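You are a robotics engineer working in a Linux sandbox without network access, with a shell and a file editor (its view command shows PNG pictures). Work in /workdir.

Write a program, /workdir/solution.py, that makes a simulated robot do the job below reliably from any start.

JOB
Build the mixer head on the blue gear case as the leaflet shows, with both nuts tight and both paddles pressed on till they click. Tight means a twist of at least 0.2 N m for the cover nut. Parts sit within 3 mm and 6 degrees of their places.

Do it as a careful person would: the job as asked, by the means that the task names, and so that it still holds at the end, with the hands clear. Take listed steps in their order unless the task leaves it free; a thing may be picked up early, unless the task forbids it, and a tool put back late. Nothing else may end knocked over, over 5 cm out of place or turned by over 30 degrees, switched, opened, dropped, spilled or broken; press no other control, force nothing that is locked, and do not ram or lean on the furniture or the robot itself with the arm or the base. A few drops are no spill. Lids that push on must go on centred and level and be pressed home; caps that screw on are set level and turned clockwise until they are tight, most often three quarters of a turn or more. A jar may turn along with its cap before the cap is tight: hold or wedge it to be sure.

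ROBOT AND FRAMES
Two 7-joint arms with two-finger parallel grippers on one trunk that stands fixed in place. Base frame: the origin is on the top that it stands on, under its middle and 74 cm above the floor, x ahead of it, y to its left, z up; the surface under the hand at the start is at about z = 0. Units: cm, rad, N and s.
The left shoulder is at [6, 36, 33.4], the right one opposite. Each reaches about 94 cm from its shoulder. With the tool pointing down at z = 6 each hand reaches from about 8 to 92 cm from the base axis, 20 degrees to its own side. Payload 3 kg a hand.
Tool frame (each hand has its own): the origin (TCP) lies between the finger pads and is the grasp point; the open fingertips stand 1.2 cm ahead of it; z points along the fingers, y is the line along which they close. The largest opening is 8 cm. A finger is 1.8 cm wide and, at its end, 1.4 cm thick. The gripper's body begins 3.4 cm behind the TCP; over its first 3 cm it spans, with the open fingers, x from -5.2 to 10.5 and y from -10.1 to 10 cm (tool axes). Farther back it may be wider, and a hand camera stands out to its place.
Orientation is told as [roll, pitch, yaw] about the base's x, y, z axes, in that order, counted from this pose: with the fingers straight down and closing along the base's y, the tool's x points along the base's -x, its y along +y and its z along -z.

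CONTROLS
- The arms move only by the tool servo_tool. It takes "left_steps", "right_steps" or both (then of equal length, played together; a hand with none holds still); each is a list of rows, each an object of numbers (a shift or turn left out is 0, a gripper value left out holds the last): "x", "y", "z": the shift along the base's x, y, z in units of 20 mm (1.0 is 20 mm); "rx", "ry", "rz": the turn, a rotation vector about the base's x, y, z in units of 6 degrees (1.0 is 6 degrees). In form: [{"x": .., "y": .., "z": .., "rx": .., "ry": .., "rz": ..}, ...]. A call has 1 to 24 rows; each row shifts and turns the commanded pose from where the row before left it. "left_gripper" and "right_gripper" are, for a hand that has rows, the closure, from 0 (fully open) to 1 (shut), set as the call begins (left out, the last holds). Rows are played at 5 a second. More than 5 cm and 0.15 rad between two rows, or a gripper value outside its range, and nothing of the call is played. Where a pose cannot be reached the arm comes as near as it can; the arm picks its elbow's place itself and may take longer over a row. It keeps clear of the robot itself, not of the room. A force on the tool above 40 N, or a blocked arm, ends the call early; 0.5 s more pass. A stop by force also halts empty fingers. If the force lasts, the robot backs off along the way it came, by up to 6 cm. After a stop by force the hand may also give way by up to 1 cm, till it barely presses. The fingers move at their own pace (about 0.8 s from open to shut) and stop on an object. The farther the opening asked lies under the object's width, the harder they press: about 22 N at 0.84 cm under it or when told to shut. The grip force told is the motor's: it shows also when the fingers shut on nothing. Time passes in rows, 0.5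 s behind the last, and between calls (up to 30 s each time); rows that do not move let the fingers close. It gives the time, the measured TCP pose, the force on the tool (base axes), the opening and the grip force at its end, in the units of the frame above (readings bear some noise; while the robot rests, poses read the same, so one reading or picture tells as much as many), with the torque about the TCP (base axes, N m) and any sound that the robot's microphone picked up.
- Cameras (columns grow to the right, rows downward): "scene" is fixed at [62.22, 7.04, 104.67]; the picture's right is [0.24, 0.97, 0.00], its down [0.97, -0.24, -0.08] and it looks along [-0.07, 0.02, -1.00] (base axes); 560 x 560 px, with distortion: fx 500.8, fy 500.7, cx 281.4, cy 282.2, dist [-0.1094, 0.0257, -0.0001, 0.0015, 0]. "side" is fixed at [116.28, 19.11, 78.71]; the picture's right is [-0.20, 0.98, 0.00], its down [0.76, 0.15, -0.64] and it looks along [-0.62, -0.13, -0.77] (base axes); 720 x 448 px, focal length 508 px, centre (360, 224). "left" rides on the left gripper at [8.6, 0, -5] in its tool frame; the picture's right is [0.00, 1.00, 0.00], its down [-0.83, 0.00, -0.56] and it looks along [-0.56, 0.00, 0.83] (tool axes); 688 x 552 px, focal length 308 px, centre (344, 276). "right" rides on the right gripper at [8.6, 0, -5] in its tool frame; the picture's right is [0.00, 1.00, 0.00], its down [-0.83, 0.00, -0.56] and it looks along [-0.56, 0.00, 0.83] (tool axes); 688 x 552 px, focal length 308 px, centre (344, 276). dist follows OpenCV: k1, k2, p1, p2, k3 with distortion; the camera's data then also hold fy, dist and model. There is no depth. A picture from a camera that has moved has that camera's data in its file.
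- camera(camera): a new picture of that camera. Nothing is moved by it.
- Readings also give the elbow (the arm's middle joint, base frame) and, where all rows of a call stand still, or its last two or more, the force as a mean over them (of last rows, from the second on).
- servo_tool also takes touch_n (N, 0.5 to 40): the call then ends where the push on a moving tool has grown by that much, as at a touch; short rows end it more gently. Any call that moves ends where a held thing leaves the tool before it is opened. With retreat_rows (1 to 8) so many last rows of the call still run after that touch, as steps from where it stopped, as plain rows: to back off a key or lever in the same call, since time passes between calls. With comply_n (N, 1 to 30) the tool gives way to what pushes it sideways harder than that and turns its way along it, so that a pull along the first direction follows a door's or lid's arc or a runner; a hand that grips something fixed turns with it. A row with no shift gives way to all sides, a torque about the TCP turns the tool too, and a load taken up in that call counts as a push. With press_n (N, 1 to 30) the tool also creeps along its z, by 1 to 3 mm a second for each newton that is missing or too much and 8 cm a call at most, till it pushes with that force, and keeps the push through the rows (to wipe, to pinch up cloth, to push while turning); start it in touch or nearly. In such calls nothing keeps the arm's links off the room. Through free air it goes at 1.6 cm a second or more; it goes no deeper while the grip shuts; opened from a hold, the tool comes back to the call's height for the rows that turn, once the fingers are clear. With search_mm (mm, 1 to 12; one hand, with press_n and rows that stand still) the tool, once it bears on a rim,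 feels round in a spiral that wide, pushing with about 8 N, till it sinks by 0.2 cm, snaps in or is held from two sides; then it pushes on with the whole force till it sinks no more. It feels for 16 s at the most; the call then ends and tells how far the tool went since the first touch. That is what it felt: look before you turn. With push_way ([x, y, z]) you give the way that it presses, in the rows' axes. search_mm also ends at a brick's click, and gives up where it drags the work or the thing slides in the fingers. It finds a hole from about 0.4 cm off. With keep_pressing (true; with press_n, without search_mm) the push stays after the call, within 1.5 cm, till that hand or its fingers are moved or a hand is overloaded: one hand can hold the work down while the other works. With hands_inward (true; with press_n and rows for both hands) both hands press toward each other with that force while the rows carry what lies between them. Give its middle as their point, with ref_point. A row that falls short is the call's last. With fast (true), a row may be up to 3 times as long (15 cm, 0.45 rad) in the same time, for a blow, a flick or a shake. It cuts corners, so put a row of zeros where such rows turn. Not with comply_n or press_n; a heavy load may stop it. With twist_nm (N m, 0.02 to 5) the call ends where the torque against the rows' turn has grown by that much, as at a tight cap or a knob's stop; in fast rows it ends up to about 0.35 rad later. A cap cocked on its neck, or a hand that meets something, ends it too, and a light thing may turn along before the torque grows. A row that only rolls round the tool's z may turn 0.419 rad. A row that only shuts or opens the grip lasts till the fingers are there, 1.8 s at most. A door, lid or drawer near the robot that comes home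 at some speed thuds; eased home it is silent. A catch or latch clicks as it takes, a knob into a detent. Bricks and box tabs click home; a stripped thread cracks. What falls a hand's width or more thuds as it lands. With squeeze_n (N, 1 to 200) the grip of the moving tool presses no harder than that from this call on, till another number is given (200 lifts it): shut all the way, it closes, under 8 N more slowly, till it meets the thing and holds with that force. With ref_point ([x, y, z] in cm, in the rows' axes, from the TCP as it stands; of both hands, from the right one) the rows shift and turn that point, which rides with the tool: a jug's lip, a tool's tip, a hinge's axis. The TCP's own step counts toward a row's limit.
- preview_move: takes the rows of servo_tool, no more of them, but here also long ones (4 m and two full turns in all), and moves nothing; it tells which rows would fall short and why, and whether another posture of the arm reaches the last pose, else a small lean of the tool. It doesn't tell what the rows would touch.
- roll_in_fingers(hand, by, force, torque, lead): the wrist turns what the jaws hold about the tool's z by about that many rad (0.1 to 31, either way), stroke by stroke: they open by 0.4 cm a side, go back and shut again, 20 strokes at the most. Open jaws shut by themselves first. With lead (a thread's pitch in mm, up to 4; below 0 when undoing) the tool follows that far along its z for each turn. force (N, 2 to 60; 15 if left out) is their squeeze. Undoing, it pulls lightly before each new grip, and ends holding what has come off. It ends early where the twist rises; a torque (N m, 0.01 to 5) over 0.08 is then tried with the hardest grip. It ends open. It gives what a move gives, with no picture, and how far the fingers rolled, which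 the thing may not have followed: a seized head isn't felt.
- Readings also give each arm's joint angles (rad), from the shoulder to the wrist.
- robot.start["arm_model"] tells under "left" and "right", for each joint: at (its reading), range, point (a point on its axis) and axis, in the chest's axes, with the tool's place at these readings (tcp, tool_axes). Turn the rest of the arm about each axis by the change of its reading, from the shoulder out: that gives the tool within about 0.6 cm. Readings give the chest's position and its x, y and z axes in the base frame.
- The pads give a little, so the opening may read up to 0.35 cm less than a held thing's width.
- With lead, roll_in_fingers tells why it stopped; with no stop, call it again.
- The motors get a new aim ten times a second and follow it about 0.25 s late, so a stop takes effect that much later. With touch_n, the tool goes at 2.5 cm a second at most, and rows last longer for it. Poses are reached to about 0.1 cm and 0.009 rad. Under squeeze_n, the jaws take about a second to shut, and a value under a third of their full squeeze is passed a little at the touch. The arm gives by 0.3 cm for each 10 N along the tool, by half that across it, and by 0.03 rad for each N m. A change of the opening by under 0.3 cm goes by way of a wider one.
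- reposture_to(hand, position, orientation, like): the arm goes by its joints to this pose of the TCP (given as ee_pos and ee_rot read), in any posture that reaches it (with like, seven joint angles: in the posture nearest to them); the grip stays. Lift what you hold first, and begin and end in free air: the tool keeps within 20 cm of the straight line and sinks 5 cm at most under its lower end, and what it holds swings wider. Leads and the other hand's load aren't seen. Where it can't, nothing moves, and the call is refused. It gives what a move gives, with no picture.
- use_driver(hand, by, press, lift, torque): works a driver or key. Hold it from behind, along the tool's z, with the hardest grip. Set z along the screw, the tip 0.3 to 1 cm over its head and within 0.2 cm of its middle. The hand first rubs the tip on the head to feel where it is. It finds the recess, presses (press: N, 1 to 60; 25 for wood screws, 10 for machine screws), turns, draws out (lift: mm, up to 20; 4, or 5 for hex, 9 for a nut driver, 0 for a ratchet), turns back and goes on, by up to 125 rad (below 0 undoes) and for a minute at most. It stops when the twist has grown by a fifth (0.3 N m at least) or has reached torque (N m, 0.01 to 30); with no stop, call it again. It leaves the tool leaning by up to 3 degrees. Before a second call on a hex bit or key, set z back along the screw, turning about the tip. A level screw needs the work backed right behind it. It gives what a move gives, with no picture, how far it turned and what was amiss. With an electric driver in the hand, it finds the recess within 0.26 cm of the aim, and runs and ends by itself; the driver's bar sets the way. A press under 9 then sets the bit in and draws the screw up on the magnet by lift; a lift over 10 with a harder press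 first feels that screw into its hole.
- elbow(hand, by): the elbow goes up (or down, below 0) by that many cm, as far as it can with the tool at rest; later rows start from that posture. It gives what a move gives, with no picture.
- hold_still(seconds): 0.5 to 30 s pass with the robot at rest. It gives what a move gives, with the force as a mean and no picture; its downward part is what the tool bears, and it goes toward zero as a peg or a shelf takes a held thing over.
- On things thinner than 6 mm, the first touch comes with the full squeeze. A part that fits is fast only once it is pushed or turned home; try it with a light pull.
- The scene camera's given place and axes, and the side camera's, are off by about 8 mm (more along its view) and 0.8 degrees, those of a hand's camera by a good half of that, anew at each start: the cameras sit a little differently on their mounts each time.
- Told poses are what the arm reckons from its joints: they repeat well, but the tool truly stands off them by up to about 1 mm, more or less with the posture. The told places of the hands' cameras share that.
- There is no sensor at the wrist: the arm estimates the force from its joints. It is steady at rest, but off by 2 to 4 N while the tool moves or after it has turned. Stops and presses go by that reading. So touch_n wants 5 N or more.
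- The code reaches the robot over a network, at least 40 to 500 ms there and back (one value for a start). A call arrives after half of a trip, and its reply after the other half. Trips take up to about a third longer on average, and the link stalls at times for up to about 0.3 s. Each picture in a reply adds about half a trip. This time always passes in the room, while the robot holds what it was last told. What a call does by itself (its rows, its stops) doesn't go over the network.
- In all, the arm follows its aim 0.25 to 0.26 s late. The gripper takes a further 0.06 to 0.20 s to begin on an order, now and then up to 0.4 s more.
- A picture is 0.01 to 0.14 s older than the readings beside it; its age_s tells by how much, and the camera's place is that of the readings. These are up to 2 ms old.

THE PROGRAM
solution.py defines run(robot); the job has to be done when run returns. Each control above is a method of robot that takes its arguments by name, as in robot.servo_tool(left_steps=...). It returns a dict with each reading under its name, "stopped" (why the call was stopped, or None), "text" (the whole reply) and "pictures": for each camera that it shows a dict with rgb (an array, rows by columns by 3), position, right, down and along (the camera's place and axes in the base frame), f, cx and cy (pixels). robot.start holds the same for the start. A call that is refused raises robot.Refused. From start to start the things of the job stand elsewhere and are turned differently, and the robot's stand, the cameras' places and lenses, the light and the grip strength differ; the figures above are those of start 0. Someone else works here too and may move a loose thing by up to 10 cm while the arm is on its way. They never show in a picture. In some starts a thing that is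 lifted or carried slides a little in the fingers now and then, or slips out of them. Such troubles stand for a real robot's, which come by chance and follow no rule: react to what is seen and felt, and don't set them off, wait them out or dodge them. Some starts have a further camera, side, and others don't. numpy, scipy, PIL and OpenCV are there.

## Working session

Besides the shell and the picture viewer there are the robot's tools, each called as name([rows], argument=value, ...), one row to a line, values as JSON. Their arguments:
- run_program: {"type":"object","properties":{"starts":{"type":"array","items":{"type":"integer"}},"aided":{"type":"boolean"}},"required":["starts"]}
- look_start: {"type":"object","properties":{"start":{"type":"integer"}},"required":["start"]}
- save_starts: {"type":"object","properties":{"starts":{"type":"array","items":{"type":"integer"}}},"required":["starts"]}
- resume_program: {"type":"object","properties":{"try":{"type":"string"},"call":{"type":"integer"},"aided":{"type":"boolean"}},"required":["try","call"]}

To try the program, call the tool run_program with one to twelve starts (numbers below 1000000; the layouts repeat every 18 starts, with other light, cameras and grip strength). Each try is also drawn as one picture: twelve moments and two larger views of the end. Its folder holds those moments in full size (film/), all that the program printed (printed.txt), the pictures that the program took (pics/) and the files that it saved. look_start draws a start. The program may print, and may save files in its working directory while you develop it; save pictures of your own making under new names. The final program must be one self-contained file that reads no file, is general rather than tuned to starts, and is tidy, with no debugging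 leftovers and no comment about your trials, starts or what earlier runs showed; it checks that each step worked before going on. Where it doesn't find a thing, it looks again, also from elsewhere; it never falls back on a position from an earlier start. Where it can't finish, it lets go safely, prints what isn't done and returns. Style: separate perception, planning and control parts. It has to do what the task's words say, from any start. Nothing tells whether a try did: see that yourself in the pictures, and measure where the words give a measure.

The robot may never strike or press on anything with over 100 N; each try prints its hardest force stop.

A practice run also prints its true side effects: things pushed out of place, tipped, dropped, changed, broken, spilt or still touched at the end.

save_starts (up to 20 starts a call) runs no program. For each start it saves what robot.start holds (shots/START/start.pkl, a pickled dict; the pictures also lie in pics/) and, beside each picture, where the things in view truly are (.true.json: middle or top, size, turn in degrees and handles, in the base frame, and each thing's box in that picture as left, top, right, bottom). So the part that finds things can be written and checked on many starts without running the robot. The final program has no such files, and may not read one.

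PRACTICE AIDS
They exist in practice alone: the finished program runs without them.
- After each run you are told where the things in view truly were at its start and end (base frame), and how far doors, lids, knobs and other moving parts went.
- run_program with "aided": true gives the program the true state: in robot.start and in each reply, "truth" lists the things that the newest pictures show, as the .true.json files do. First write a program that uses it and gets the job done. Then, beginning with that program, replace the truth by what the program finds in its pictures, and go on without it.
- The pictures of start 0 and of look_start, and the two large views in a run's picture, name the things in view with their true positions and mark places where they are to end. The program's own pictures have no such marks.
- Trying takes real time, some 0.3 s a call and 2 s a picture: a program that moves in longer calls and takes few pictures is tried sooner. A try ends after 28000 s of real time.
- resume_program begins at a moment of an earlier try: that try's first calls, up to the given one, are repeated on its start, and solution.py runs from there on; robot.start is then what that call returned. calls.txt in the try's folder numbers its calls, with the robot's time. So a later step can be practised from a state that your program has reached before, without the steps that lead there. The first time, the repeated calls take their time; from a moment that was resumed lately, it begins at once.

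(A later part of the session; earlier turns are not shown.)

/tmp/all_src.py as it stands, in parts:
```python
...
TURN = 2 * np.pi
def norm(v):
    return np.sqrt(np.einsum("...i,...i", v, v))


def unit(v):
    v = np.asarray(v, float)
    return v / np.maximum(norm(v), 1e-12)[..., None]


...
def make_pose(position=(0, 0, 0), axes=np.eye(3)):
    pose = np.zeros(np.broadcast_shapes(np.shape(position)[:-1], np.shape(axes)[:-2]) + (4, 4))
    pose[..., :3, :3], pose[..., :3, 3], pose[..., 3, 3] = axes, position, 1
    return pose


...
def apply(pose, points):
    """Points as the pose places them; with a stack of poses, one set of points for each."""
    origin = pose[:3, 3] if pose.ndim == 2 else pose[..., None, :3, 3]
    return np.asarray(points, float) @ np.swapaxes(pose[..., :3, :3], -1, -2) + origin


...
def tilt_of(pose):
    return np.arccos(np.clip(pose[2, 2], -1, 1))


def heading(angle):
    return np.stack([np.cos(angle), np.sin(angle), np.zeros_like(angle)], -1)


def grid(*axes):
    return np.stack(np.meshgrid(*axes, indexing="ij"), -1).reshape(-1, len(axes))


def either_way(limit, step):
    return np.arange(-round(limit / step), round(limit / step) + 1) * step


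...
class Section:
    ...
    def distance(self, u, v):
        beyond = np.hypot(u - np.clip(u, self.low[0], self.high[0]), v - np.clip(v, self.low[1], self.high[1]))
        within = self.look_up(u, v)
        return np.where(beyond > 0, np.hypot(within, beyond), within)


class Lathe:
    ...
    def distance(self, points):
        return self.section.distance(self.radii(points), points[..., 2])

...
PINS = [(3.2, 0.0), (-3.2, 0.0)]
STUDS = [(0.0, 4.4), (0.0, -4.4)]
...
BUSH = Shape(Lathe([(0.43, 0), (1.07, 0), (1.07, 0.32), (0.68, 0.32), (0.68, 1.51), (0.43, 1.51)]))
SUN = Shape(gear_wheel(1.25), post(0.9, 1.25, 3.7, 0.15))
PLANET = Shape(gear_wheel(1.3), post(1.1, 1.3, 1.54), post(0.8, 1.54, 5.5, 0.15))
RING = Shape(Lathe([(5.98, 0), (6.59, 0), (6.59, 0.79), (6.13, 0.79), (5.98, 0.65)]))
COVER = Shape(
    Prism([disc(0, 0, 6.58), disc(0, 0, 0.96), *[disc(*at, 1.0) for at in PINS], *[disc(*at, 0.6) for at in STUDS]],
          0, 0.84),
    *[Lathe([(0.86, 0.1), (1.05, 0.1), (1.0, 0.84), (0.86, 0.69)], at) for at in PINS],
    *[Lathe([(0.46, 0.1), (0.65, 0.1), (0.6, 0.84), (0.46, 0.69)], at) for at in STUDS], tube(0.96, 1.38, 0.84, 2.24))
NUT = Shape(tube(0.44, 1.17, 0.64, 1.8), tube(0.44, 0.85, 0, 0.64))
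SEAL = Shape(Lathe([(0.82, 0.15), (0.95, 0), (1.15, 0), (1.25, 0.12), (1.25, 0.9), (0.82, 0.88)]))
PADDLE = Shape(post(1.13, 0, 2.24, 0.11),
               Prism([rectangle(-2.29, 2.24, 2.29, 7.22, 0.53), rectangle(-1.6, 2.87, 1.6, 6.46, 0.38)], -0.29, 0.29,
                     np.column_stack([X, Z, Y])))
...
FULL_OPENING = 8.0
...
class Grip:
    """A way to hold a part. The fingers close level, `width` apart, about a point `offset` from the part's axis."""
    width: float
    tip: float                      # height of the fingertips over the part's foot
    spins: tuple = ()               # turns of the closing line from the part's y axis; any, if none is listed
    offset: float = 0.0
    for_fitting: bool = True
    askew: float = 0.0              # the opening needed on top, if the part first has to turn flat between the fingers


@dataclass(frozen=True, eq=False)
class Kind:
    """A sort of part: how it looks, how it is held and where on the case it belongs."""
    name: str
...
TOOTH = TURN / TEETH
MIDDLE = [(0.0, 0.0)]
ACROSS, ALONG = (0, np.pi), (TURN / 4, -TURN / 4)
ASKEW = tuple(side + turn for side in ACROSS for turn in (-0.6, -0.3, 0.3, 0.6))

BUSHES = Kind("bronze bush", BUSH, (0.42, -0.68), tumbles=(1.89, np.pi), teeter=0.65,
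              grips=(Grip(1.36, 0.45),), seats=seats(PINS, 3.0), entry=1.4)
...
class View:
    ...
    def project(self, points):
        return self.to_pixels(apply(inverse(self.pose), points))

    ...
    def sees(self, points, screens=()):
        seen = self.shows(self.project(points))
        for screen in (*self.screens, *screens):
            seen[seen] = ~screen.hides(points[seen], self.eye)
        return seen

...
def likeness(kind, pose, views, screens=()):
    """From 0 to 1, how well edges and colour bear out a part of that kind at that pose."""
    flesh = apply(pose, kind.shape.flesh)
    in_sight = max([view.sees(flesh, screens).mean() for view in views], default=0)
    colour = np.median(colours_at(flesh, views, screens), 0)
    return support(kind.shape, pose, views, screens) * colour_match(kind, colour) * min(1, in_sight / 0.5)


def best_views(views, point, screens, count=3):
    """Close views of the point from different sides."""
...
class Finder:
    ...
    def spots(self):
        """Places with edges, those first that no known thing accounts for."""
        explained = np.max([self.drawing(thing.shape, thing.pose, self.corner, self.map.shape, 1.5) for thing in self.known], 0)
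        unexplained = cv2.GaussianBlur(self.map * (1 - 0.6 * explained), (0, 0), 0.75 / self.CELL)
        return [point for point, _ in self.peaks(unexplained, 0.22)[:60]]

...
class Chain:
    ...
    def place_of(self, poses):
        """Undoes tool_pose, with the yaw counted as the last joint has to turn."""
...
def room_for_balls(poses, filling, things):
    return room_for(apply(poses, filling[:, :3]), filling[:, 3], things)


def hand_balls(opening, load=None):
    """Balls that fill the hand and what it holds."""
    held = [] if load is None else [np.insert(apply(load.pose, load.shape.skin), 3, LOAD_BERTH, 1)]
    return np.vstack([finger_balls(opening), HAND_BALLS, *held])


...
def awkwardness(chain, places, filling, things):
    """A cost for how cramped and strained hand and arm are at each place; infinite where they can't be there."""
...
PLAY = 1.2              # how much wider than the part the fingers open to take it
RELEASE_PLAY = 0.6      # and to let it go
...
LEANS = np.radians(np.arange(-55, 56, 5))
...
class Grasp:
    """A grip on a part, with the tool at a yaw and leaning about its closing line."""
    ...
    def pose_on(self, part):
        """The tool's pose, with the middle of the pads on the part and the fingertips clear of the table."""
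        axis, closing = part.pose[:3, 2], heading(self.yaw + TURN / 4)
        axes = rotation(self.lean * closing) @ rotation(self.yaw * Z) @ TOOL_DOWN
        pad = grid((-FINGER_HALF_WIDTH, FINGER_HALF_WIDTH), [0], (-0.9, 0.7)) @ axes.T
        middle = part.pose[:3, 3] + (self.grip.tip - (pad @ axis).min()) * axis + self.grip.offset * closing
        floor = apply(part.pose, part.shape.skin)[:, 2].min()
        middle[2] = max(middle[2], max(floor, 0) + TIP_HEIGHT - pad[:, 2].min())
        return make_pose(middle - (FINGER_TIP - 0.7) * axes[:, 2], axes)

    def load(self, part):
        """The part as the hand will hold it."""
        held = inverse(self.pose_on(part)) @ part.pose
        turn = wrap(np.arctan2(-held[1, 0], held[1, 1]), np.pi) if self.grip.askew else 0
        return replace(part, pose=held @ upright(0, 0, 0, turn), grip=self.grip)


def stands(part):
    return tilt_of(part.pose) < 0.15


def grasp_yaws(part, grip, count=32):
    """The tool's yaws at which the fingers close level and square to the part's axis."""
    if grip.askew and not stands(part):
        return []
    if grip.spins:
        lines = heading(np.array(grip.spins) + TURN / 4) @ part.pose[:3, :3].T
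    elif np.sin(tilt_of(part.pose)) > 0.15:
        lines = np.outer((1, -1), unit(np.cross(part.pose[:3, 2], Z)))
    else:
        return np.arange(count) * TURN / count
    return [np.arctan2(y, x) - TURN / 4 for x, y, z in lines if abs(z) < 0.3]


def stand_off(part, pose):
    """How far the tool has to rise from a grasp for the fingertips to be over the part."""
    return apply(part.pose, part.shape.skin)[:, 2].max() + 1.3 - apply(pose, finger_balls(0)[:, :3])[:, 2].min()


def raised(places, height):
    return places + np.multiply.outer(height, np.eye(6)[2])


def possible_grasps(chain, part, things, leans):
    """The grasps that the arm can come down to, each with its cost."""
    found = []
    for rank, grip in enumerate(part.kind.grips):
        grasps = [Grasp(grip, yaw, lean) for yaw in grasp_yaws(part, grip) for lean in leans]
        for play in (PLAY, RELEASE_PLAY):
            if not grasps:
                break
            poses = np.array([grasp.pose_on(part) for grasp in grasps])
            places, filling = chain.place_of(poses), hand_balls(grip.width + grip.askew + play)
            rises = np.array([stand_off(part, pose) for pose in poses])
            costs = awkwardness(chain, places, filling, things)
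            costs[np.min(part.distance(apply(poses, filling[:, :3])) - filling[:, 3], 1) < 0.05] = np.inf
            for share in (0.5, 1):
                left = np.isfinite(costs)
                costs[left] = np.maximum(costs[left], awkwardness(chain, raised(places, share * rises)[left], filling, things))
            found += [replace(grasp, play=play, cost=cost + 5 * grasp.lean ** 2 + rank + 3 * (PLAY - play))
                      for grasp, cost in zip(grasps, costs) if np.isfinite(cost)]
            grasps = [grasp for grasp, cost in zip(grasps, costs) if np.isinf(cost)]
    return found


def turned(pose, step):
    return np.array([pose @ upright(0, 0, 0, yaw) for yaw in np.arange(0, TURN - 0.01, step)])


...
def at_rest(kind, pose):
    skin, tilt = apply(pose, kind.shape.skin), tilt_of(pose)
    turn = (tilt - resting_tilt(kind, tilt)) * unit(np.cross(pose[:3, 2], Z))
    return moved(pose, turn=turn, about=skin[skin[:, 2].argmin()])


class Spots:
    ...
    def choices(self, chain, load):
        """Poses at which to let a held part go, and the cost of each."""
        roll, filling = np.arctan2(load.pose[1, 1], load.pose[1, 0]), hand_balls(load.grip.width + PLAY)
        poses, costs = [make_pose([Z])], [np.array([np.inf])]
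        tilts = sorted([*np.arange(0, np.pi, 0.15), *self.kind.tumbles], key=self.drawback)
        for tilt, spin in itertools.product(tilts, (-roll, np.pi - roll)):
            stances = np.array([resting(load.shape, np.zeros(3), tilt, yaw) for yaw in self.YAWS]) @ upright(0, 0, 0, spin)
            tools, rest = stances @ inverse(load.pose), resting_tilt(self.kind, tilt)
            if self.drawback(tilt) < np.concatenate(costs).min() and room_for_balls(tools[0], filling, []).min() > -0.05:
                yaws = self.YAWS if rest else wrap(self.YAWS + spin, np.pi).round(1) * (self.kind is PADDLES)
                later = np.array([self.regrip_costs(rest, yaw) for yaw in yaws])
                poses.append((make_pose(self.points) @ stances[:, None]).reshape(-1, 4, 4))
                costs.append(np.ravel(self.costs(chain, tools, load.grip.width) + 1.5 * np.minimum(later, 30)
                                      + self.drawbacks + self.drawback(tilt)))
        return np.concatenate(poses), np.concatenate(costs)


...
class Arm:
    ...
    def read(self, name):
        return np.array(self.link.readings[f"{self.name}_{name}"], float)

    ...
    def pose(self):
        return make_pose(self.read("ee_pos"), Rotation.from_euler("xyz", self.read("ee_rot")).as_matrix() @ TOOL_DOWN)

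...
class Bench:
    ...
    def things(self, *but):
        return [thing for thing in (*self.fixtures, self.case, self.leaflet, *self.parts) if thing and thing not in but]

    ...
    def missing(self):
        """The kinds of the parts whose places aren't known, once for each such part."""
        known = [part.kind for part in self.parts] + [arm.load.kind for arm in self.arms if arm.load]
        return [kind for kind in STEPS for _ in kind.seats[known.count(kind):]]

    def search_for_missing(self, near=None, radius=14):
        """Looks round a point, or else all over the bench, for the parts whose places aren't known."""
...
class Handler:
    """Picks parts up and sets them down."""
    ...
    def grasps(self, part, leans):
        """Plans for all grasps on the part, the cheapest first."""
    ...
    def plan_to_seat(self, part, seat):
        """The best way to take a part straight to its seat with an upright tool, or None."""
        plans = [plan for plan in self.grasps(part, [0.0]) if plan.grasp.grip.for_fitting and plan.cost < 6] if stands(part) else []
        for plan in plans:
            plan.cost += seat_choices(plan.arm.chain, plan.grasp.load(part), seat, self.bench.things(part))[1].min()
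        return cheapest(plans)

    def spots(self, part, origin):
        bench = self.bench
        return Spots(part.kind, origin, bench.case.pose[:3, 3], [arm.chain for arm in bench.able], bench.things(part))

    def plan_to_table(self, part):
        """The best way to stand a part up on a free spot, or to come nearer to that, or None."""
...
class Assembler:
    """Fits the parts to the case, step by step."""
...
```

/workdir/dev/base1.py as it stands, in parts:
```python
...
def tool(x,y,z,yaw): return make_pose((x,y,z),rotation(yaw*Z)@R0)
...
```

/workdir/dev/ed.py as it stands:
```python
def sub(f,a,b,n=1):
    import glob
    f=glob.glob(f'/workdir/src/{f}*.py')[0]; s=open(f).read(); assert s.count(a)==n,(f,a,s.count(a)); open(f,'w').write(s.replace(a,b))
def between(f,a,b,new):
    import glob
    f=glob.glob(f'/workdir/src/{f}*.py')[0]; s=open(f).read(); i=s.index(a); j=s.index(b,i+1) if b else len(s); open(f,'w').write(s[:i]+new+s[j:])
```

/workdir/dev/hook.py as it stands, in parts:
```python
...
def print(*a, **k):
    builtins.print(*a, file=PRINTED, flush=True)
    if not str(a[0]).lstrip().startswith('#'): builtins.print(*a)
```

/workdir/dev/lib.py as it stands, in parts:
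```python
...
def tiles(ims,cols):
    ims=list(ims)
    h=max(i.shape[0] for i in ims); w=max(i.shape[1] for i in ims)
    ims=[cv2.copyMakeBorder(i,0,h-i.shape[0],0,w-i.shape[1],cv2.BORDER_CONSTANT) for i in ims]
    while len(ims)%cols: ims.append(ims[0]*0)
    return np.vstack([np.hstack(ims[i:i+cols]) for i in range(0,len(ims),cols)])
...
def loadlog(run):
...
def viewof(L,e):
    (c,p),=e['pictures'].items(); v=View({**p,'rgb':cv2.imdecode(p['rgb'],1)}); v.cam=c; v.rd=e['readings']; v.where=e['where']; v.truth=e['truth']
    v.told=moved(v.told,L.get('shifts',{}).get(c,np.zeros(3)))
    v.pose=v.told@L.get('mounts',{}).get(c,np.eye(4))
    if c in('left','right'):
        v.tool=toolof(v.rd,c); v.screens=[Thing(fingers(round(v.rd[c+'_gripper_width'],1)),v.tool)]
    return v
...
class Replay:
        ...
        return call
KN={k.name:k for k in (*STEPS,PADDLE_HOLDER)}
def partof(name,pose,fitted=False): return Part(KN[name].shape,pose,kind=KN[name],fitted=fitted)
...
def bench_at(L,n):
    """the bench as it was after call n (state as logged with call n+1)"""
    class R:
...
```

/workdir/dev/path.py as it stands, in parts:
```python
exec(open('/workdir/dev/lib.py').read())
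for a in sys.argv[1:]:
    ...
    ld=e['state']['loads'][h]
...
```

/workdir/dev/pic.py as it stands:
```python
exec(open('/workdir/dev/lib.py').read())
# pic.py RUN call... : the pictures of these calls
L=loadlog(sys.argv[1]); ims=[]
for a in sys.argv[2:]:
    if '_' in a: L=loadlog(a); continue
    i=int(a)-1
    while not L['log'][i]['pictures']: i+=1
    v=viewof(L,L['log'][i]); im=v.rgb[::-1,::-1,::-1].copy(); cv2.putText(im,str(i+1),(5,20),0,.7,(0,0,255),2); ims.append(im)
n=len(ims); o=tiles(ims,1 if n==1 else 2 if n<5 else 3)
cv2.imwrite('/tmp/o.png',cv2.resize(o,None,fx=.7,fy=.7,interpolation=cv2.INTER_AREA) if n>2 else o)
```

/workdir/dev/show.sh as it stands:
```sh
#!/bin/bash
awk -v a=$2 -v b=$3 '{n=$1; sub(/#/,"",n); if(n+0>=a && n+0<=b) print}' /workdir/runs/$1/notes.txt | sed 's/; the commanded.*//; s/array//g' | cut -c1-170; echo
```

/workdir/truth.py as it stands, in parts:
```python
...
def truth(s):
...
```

View /tmp/o.png

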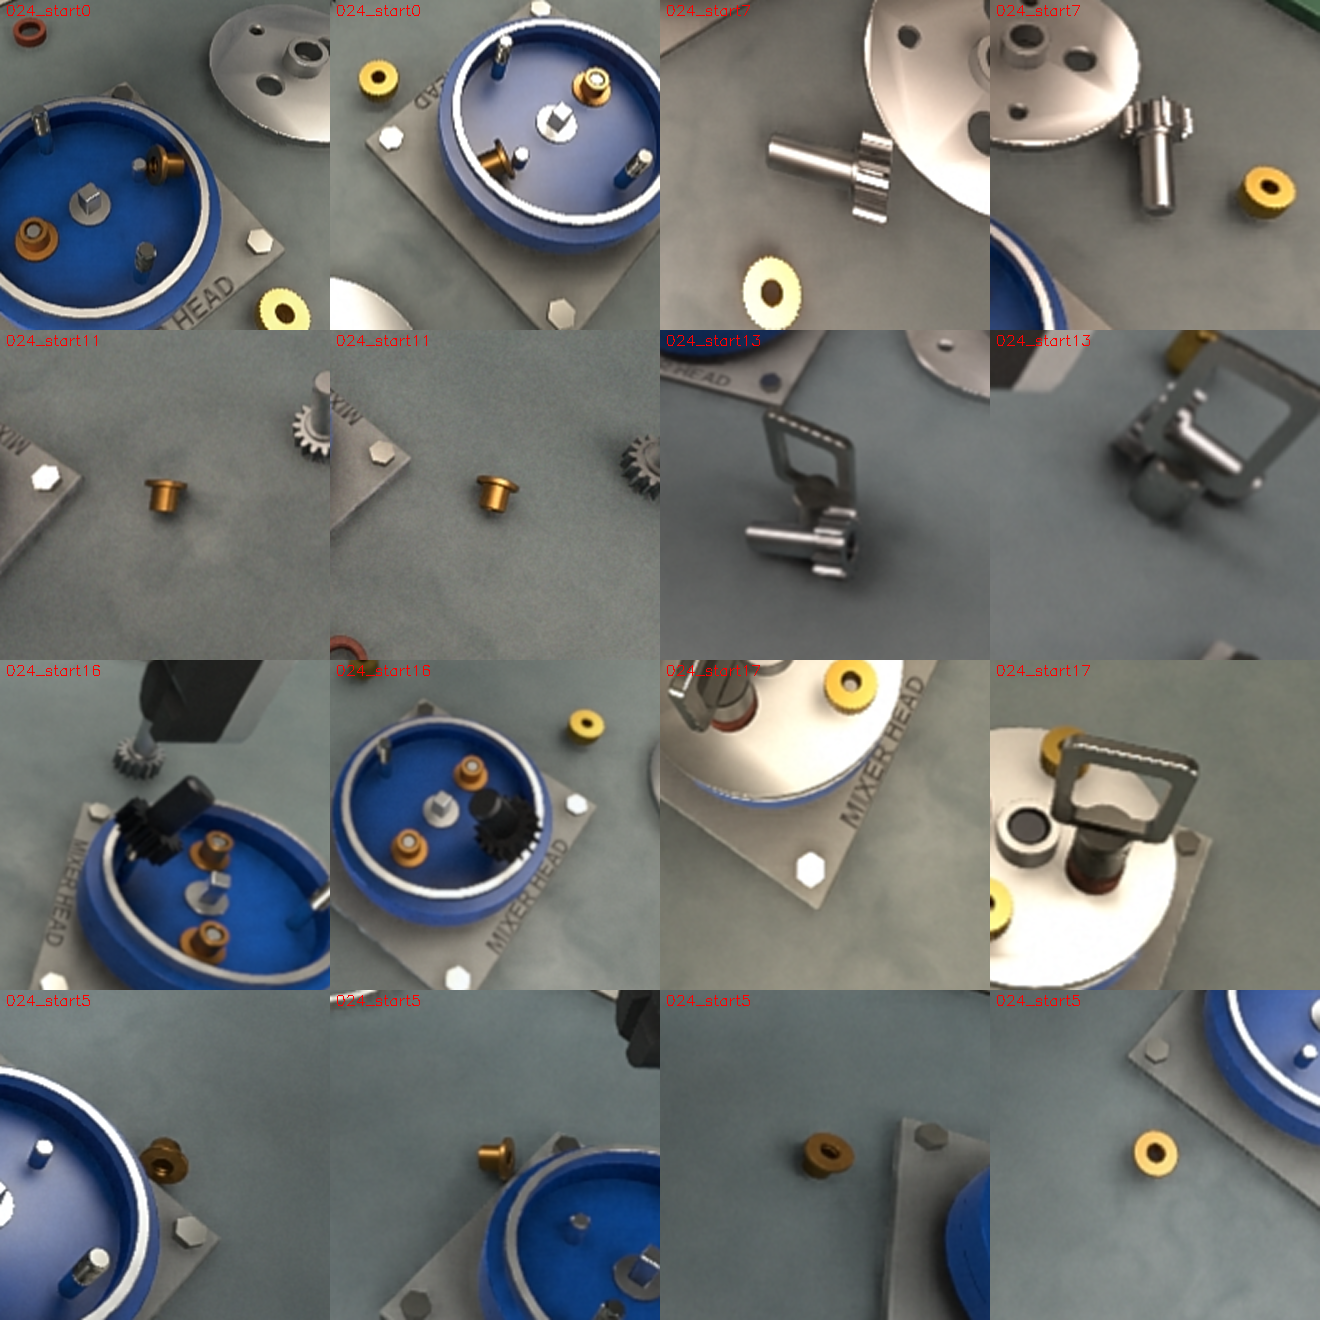

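```bash
cd /workdir && dev/show.sh 024_start7 109 128; python3 dev/path.py 024_start7 115 116 117; dev/show.sh 024_start5 150 182; cat > /tmp/d3.py <<'E'
exec(open('/workdir/dev/lib.py').read())
L=loadlog('024_start11'); b=bench_at(L,150); p=[q for q in b.parts if q.kind is BUSHES and not stands(q)][0]
H=Handler(b); print(len(H.grasps(p,LEANS)))
for y in grasp_yaws(p,BUSHES.grips[0]):
  for lean in LEANS[1::4]:
    gr=Grasp(BUSHES.grips[0],y,lean); P=gr.pose_on(p); f=hand_balls(1.36+1.2); R=np.array([room_for_balls(P,f,[t]).min() for t in b.things(p)]); t=b.things(p)[R.argmin()]
    print(round(y,2),round(lean,2),P[:3,3],(p.distance(apply(P,f[:,:3]))-f[:,3]).min().round(2),R.min().round(2),t.middle)
L=loadlog('024_start13'); last=None
for i,e in enumerate(L['log']):
    for t in e['truth'] or []:
        if t['name']=='mixing paddle' and t['centre'][0]<70 and t['centre']!=last: print(i+1,t['centre'],e['where'][-5:],e['readings']['left_ee_pos'],e['readings']['right_ee_pos']); last=t['centre']
E
python3 /tmp/d3.py; python3 dev/pic.py 024_start7 112 114 121 024_start5 175
```

```text
#109 173s searched [34.48  8.81  0.76] missing [] [35.07 15.74  0.76] 0.0
#109 173s SETBACK the bronze bush isn't where it was
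#109 173s PLAN bronze bush [35.07 15.74  0.76] right yaw 0.98 lean 0.00 cost 3.0 seat
#112 179s seen bronze bush [35.04 15.77  0.  ] moved [-0.03  0.03  0.  ] score 0.71
#114 181s seen bronze bush [35.06 15.81  0.  ] moved [0.02 0.04 0.  ] score 0.71
   #116 STOP stopped in row 1 (right hand): the force on the tool passed its limit at 40 N (the readings are from after the []
#116 185s SETBACK the right arm didn't get through (stopped in row 1 (right hand): the force on the tool passed its limit at 40 N (the readings are from after the stop)
#116 185s PLAN bronze bush [35.06 15.81  0.76] right yaw 0.98 lean 0.00 cost 3.0 seat
#119 188s seen bronze bush [35.09 15.65  0.  ] moved [ 0.03 -0.16  0.  ] score 0.71
#121 189s seen bronze bush [35.15 15.69  0.  ] moved [0.06 0.05 0.  ] score 0.72
#123 193s grip 2.04 45.1 off (([ 0.03,  0.02, -0.03]), ([0., 0., 0.]))
#125 195s SETBACK the fingers didn't close on the bronze bush as they should
#125 195s PLAN bronze bush [42.09 14.96  0.76] left yaw 1.37 lean 0.00 cost 5.2 seat

== 024_start7
#115 ['run', 'run', 'fill', 'take', 'play'] load None from [35.02 15.71  3.59]
(35.0 15.7 3.5|-0) (35.0 15.7 3.3|-0) (35.0 15.8 3.1|-0) (35.0 15.8 3.0|-0) (35.0 15.8 2.9|-0) (35.0 15.8 2.6|-0) (35.0 15.8 2.3|-0) (35.0 15.8 1.9|-0) (35.0 15.8 1.7|-0) (35.0 15.8 1.6|-0)
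  end [35.04, 15.74, 1.67] [-1.9, -0.4, 1.2] 2.52 
#116 ['run', 'fill', 'take', 'set_fingers', 'play'] load None from [35.04 15.74  1.67]
(35.0 15.7 1.7|0)
  end [35.04, 15.75, 1.77] [-2.7, -1.6, 1.0] 1.26 stopped in row 1 (right hand): the force on the tool passed 
#117 ['approach', 'travel', 'route_to', '<genexpr>', 'in_reach'] load None from [35.04 15.75  1.77]
(35.0 15.8 1.8|0) (35.1 15.8 10.5|-0) (35.1 15.8 10.5|-0) (35.1 15.8 1.7|-0)
  end [35.04, 15.75, 1.77] [-2.7, -1.6, 1.0] 1.26 
#150 266s seen bronze bush [29.99  1.94  0.  ] moved [0.04 0.07 0.  ] score 0.74
#152 271s grip 1.3 23.7 off (([0.01, 0.01, 0.03]), ([-0.,  0.,  0.]))
#153 271s held [0.   0.   1.68] [-0.06 -0.   -0.  ] 0.7
#157 277s SETBACK the bronze bush has slipped out of the fingers
#168 292s searched [42.84  1.98  7.4 ] missing [] [36.84  5.46  0.8 ] 1.89
#168 292s PLAN bronze bush [36.84  5.46  0.8 ] left yaw -2.80 lean 0.79 cost 12.5 1.89
#171 305s seen bronze bush [37.31  5.63  1.04] moved [-0.2  -0.06  0.  ] score 0.69
#173 307s seen bronze bush [37.29  5.64  0.93] moved [-0.02  0.   -0.11] score 0.7
#175 312s grip 1.27 23.9 off (([-0.02, -0.02, -0.01]), ([ 0., -0.,  0.]))
#176 312s held [ 0.82 -0.    1.83] [ 0.    0.03 -0.  ] 0.68
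   #179 STOP stopped in row 1 (left hand): the held thing left the tool
#179 316s SETBACK the left arm didn't get through (stopped in row 1 (left hand): the held thing left the tool

0
-1.08 -0.87 [37.94 -5.74  1.71] 0.42 -3.33 [-3.  0. 35.]
-1.08 -0.52 [38.05 -5.96  1.74] 0.32 -0.54 [51.03  2.07  3.4 ]
-1.08 -0.17 [38.13 -6.1   1.59] 0.4 -0.31 [51.03  2.07  3.4 ]
-1.08 0.17 [38.12 -6.09  1.59] 0.47 -0.16 [51.03  2.07  3.4 ]
-1.08 0.52 [38.17 -6.19  1.74] 0.39 -0.42 [ 33.52 -14.55   2.75]
-1.08 0.87 [38.28 -6.39  1.71] 0.27 -1.66 [ 33.52 -14.55   2.75]
-4.22 -0.87 [38.28 -6.39  1.71] 0.27 -3.33 [-3.  0. 35.]
-4.22 -0.52 [38.17 -6.19  1.74] 0.39 -0.42 [ 33.52 -14.55   2.75]
-4.22 -0.17 [38.12 -6.09  1.59] 0.47 -0.16 [51.03  2.07  3.4 ]
-4.22 0.17 [38.13 -6.1   1.59] 0.4 -0.31 [51.03  2.07  3.4 ]
-4.22 0.52 [38.05 -5.96  1.74] 0.32 -0.54 [51.03  2.07  3.4 ]
-4.22 0.87 [37.94 -5.74  1.71] 0.42 -0.79 [51.03  2.07  3.4 ]
1 [53.9, -11.7, 3.6] ['run', 'run', '__init__', '__init__', 'view'] [47.18, 21.42, 34.74] [51.69, -30.57, 30.98]
605 [53.9, -11.6, 3.6] ['take', 'approach', '_clumsy', 'follow', 'play'] [40.65, 59.64, 42.39] [51.63, -14.19, 6.11]
607 [53.9, -11.7, 3.6] ['run', 'run', 'fill', 'take', 'play'] [40.66, 59.63, 42.38] [51.69, -14.45, 2.55]
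608 [53.9, -11.6, 3.6] ['fill', 'take', '_clumsy', 'follow', 'play'] [40.66, 59.63, 42.38] [51.67, -14.17, 6.21]
610 [54.2, -5.7, 0.9] ['survey', 'travel', '_clumsy', 'follow', 'play'] [40.63, 59.64, 42.4] [50.15, -42.95, 29.44]
```

View /tmp/o.png

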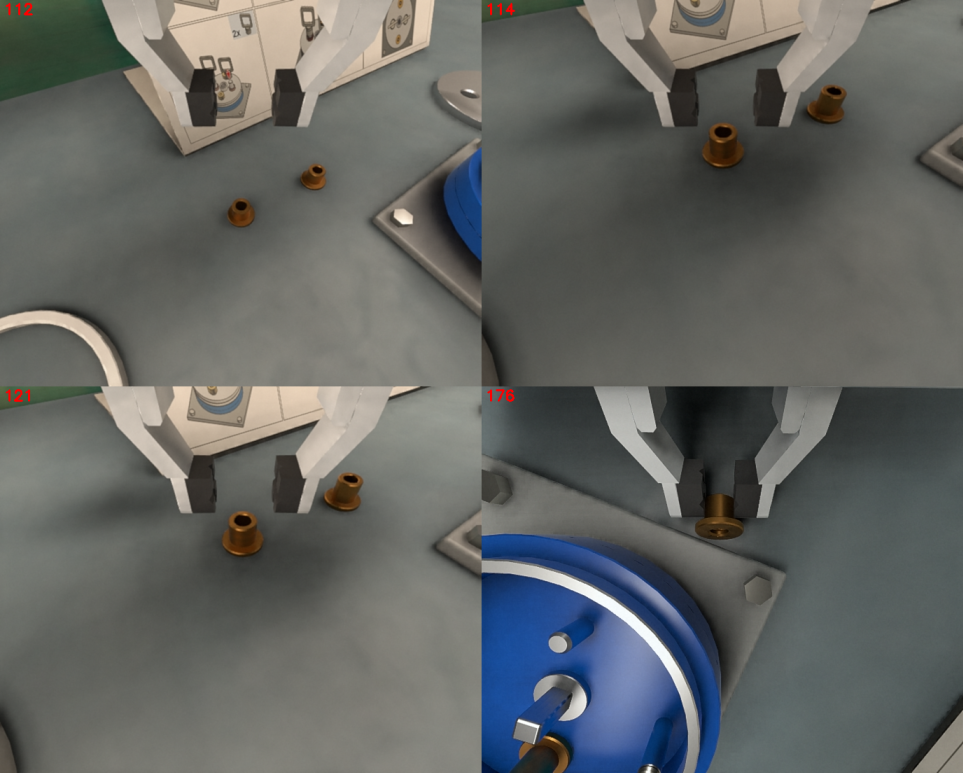

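```bash
cd /workdir && rm -rf src_draft3 && cp -r src src_draft3 && python3 - <<'E'
exec(open('dev/ed.py').read())
between('25','''    for_fitting: bool''','''

@dataclass(frozen=True, eq=False)''','''    askew: float = 0.0              # the opening needed on top, if the part first has to turn flat between the fingers
    use: str = "fit"                # to "fit" a part, to "move" it, to "right" a fallen one or to "fetch" that out anyhow
''')
between('25','''BUSHES = Kind''','''PADDLE_HOLDER''','''
def rescue_grips(width, tips, narrowest, widest):
    return *[Grip(width, tip, use="right") for tip in tips], Grip(narrowest, 0, askew=widest - narrowest, use="fetch")


BUSHES = Kind("bronze bush", BUSH, (0.42, -0.68), tumbles=(1.89, np.pi), teeter=0.65,
              grips=(Grip(1.36, 0.56), *rescue_grips(2.12, (-0.3, -0.75, -1.2), 1.36, 2.3)),
              seats=seats(PINS, 3.0), entry=1.4)
SUN_GEAR = Kind("sun gear", SUN, (0.03, 0.04), (-3, -0.7), TOOTH, tumbles=(1.93,), teeter=0.65,
                grips=(Grip(1.8, 1.5), Grip(1.8, 2.5, use="move"), *rescue_grips(3.48, (-0.3,), 1.8, 4.4)),
                seats=seats(MIDDLE, 3.3), entry=1.6)
PLANETS = Kind("planet gear", PLANET, (0.04, 0), (-0.8, 3), TOOTH, tumbles=(1.8,), teeter=0.5,
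               grips=(Grip(1.6, 2.2), Grip(1.6, 3.6), *rescue_grips(3.48, (-0.3,), 1.6, 6.0)),
               seats=seats(PINS, 3.3, TOOTH / 2), entry=1.25)
SEALING_RING = Kind("sealing ring", RING, (0.08, -0.05), teeter=0.2,
                    grips=(Grip(0.6, 0.25, offset=6.285),), seats=seats(MIDDLE, 4.2), entry=0.8, short=0.55)
GEAR_COVER = Kind("gear cover", COVER, (0.06, 0), period=np.pi, teeter=0.2,
                  grips=(Grip(2.8, 1.0),), seats=seats(MIDDLE, 5.0), entry=3.8)
NUTS = Kind("cover nut", NUT, (0.24, -0.77), tumbles=(TURN / 4, np.pi), teeter=0.5,
            grips=(Grip(2.3, 0.7), *rescue_grips(2.3, (0.2, -0.4), 1.8, 2.8)),
            seats=seats(STUDS, 5.84), entry=0.96, short=0.7)
SEALS = Kind("shaft seal", SEAL, (0.6, -0.19), tumbles=(TURN / 4,), teeter=0.8,
             grips=(Grip(2.45, 0.15), *rescue_grips(2.45, (-0.45, -1.0), 0.9, 2.6)),
             seats=seats(PINS, 5.84), entry=2.96)
PADDLES = Kind("mixing paddle", PADDLE, (0.03, -0.05), period=np.pi, tumbles=(1.73,),
               grips=(Grip(0.58, 5.7, ACROSS), Grip(4.58, 4.3, ALONG, use="move"), Grip(0.58, 5.7, ASKEW, askew=2, use="move"),
                      Grip(2.26, 0.0, use="move"), *rescue_grips(0, (), 0.58, 7.3)),
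               seats=seats(PINS, 7.2, TOOTH / 2), entry=1.6)
''')
sub('60','''        middle = part.pose[:3, 3] + (self.grip.tip - (pad @ axis).min()) * axis + self.grip.offset * closing
''','''        height = part.shape.height / 2 if self.grip.use == "fetch" else self.grip.tip - (pad @ axis).min()
        middle = part.pose[:3, 3] + height * axis + self.grip.offset * closing
''')
sub('60','''np.pi) if self.grip.askew else 0''','''np.pi) if self.grip.spins == ASKEW else 0''')
between('60','''    if grip.askew and not stands(part):''','''    else:
        return np.arange(count)''','''    if grip.use in ("right", "fetch") if stands(part) else grip.spins == ASKEW:
        return []
    if grip.spins:
        lines = heading(np.array(grip.spins) + TURN / 4) @ part.pose[:3, :3].T
    elif np.sin(tilt_of(part.pose)) > 0.15 and grip.use != "fetch":
        lines = np.outer((1, -1), unit(np.cross(part.pose[:3, 2], Z)))
''')
between('60','''def possible_grasps''','''def turned''','''def closes_on(part, poses, grip):
    """For each pose of the tool, whether the pads come to bear on the part where the grip wants them."""
    filling = hand_balls(grip.width + grip.askew + RELEASE_PLAY)
    pads = grid(either_way(0.6, 0.3), either_way(grip.width / 2, grip.width / 2), np.arange(-0.7, 1, 0.2))
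    gaps = part.distance(apply(poses, pads[pads[:, 1] != 0])).min(1) * (grip.use != "fetch")
    return (np.min(part.distance(apply(poses, filling[:, :3])) - filling[:, 3], 1) > 0.05) & (gaps < 0.1)


def possible_grasps(chain, part, things, leans):
    """The grasps that the arm can come down to, each with its cost."""
    found = []
    for rank, grip in enumerate(part.kind.grips):
        grasps = [Grasp(grip, yaw, lean) for yaw in grasp_yaws(part, grip) for lean in leans]
        for play in (PLAY, RELEASE_PLAY):
            if not grasps or grip.width + grip.askew + play > FULL_OPENING:
                continue
            poses = np.array([grasp.pose_on(part) for grasp in grasps])
            places, filling = chain.place_of(poses), hand_balls(grip.width + grip.askew + play)
            rises = np.array([stand_off(part, pose) for pose in poses])
            costs = np.where(closes_on(part, poses, grip), 0, np.inf)
            for share in (0, 0.5, 1):
                left = np.isfinite(costs)
                costs[left] = np.maximum(costs[left], awkwardness(chain, raised(places, share * rises)[left], filling, things))
            found += [replace(grasp, play=play, cost=cost + 5 * grasp.lean ** 2 + rank + 3 * (PLAY - play))
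                      for grasp, cost in zip(grasps, costs) if np.isfinite(cost)]
            grasps = [grasp for grasp, cost in zip(grasps, costs) if np.isinf(cost)]
    return found


''')
sub('60','''        roll, filling = np.arctan2(load.pose[1, 1], load.pose[1, 0]), hand_balls(load.grip.width + PLAY)
        poses, costs = [make_pose([Z])], [np.array([np.inf])]
        tilts = sorted([*np.arange(0, np.pi, 0.15), *self.kind.tumbles], key=self.drawback)
''','''        if load.grip.use == "fetch":
            level_line, tilts = np.cross(load.pose[2, :3], Z), self.kind.tumbles
        else:
            level_line, tilts = load.pose[1], sorted([*np.arange(0, np.pi, 0.15), *self.kind.tumbles], key=self.drawback)
        width = load.grip.width + load.grip.askew * (load.grip.use == "fetch")
        roll, filling = np.arctan2(level_line[1], level_line[0]), hand_balls(width + PLAY)
        poses, costs = [make_pose([Z])], [np.array([np.inf])]
''')
sub('60','self.costs(chain, tools, load.grip.width)','self.costs(chain, tools, width)')
sub('85','plan.grasp.grip.for_fitting and','plan.grasp.grip.use == "fit" and')
E
cat > dev/t9.py <<'E'
exec(open('/workdir/dev/lib.py').read())
def note(*a): pass
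# t9.py RUN call ... : rescue plans for the fallen parts as found
def rescue(b,p):
    A=Assembler(b); o=[]; t=time.time(); k=p.kind
    for i in range(5):
        pl=A.handler.plan_to_table(p)
        if pl is None: o.append('**NONE %s'%p.middle.round()); break
        P,c=A.handler.spots(p,p.middle).choices(pl.arm.chain,pl.grasp.load(p)); P=P[c.argmin()]; g=pl.grasp
        o.append(f'[{p.middle[:2].round()} {pl.arm.name[0]} {g.grip.use} {g.grip.width}/{g.grip.tip} lean {np.degrees(g.lean):.0f} c{g.cost:.0f}/{pl.cost:.0f} tilt {tilt_of(P):.2f}]'); p.pose=at_rest(k,P)
        if stands(p): break
    return '%s %.0fs '%(k.name,time.time()-t)+' '.join(o)
if __name__=='__main__':
  for run,n in zip(sys.argv[1::2],map(int,sys.argv[2::2])):
    L=loadlog(run); b=bench_at(L,n); a=n
    while 'search_for_missing' in L['log'][a-1]['where']: a-=1
    V=[viewof(L,e) for e in L['log'][max(a,n-26):n] if e['pictures']]
    b.parts=[p for p in b.parts if stands(p)]; b.survey=lambda *a: V
    t=time.time(); n0=len(b.parts); b.search_for_missing(); print(run,'search %.0fs'%(time.time()-t),[k.name for k in b.missing()])
    for p in b.parts[n0:]:
        print('  ',p.middle,'tilt %.2f'%tilt_of(p.pose),'like %.2f'%likeness(p.kind,p.pose,best_views(V,p.middle,b.things(p)),b.things(p)),rescue(b,p),flush=True)
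E
python3 dev/t9.py 024_start0 165 024_start7 339 024_start11 188 024_start13 273 024_start5 191; python3 - <<'E'
exec(open('/workdir/dev/lib.py').read())
for run,n in (('023_start10',483),('023_start3',761),('022_start16',485),('024_start17',545)):
    L=loadlog(run)
    print(run,[t for e in L['log'][n-8:n] for t in (e['truth'] or []) if t['name']=='shaft seal' and t['centre'][2]<2][-2:])
E
```

```text
024_start0 search 2s []
   [54.51 -1.23  3.99] tilt 1.87 like 0.63 bronze bush 2s **NONE [55. -1.  4.]
024_start7 search 2s []
   [67.46  1.03  1.25] tilt 1.80 like 0.52 planet gear 19s [[67.  1.] l right 3.48/-0.3 lean -25 c9/19 tilt 0.45]
024_start11 search 2s []
   [38.52 -6.7   0.94] tilt 1.89 like 0.60 bronze bush 52s [[39. -7.] l fetch 1.36/0 lean 0 c4/34 tilt 1.89] [[ 43. -14.] r fit 1.36/0.56 lean -25 c2/10 tilt 0.60]
024_start13 search 43s []
   [ 53.94 -14.26   1.46] tilt 1.82 like 0.39 planet gear 26s [[ 54. -14.] r fetch 1.6/0 lean 25 c4/33 tilt 1.80] [[ 45. -18.] r fit 1.6/3.6 lean -20 c2/6 tilt 0.15]
024_start5 search 1s []
   [34.82  4.99  0.62] tilt 3.13 like 0.79 bronze bush 81s [[35.  5.] r right 2.12/-0.3 lean -15 c2/36 tilt 2.10] [[26.  6.] l fit 1.36/0.56 lean 45 c4/12 tilt 0.60]
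023_start10 [{'name': 'shaft seal', 'centre': [73.4, -13.2, 0.5], 'size': [2.5, 2.5, 0.9], 'yaw': 2.0, 'tilt': 0, 'foot_top_z': [0.0, 0.9]}, {'name': 'shaft seal', 'centre': [73.4, -13.2, 0.5], 'size': [2.5, 2.5, 0.9], 'yaw': 2.0, 'tilt': 0, 'foot_top_z': [0.0, 0.9]}]
023_start3 [{'name': 'shaft seal', 'centre': [16.7, -14.7, 0.5], 'size': [2.5, 2.5, 0.9], 'yaw': -160.0, 'tilt': 0, 'foot_top_z': [0.0, 0.9]}, {'name': 'shaft seal', 'centre': [49.8, -5.3, 0.5], 'size': [2.5, 2.5, 0.9], 'yaw': 49.0, 'tilt': 0, 'foot_top_z': [0.0, 0.9]}]
022_start16 [{'name': 'shaft seal', 'centre': [83.9, -23.4, 0.5], 'size': [2.5, 2.5, 0.9], 'yaw': 37.0, 'tilt': 180, 'foot_top_z': [0.0, 0.9]}, {'name': 'shaft seal', 'centre': [83.9, -23.4, 0.5], 'size': [2.5, 2.5, 0.9], 'yaw': 37.0, 'tilt': 180, 'foot_top_z': [0.0, 0.9]}]
024_start17 [{'name': 'shaft seal', 'centre': [49.0, 2.8, 0.5], 'size': [2.5, 2.5, 0.9], 'yaw': 84.0, 'tilt': 0, 'foot_top_z': [0.0, 0.9]}, {'name': 'shaft seal', 'centre': [14.7, 6.5, 0.5], 'size': [2.5, 2.5, 0.9], 'yaw': 103.0, 'tilt': 0, 'foot_top_z': [0.0, 0.9]}]
```

```bash
cd /workdir && ls *.png /tmp/*.png 2>/dev/null | head -20; cat > /tmp/d4.py <<'E'
exec(open('/workdir/dev/lib.py').read())
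L=loadlog('022_start16'); ims=[]
for i,e in enumerate(L['log']):
    if e['pictures'] and i>430:
        v=viewof(L,e); st=e['state']; P=[p[1] for p in st['parts'] if p[0]=='shaft seal']+[v.tool@l[1] for l in st['loads'].values() if l and l[0]=='shaft seal']
        for p in P:
            m=apply(p,SEAL.middle)
            if norm(m-v.tool[:3,3])<4:
                c=v.project(m); r=int(308*2/norm(v.eye-m)); im=cv2.getRectSubPix(v.rgb,(2*r,2*r),tuple(c))[::-1,::-1,::-1]
                im=cv2.resize((255*(im/255.)**.6).astype(np.uint8),(300,300),interpolation=cv2.INTER_CUBIC); cv2.putText(im,str(i+1),(5,15),0,.5,(0,255,0),1); ims.append(im)
o=tiles(ims[:12],4)
# leaflet
V=[viewof(L,e) for e in L['log'] if e['pictures']]; V=[v for v in V if v.tool is not None]
C=apply(L['leaflet'],[(-21,5.75,26.5),(21,5.75,26.5),(21,-9.65,0),(-21,-9.65,0)])
G=apply(L['leaflet'],grid(np.linspace(-1,1,9),np.linspace(0,.7,8),[0])@np.array([[21,0,0],[0,15.4,26.5],[0,0,0]])-9.65*Y)
v=max(V,key=lambda v:(v.sees(G)/norm(G-v.eye)).sum())
H=cv2.getPerspectiveTransform(v.project(C).astype(np.float32),np.float32([(0,0),(1200,0),(1200,860),(0,860)]))
cv2.imwrite('/tmp/o.png',np.vstack([o,cv2.warpPerspective(v.rgb[...,::-1],H,(1200,860))[250:]]))
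E
python3 /tmp/d4.py
```

```text
/tmp/o.png
/tmp/o2.png
```

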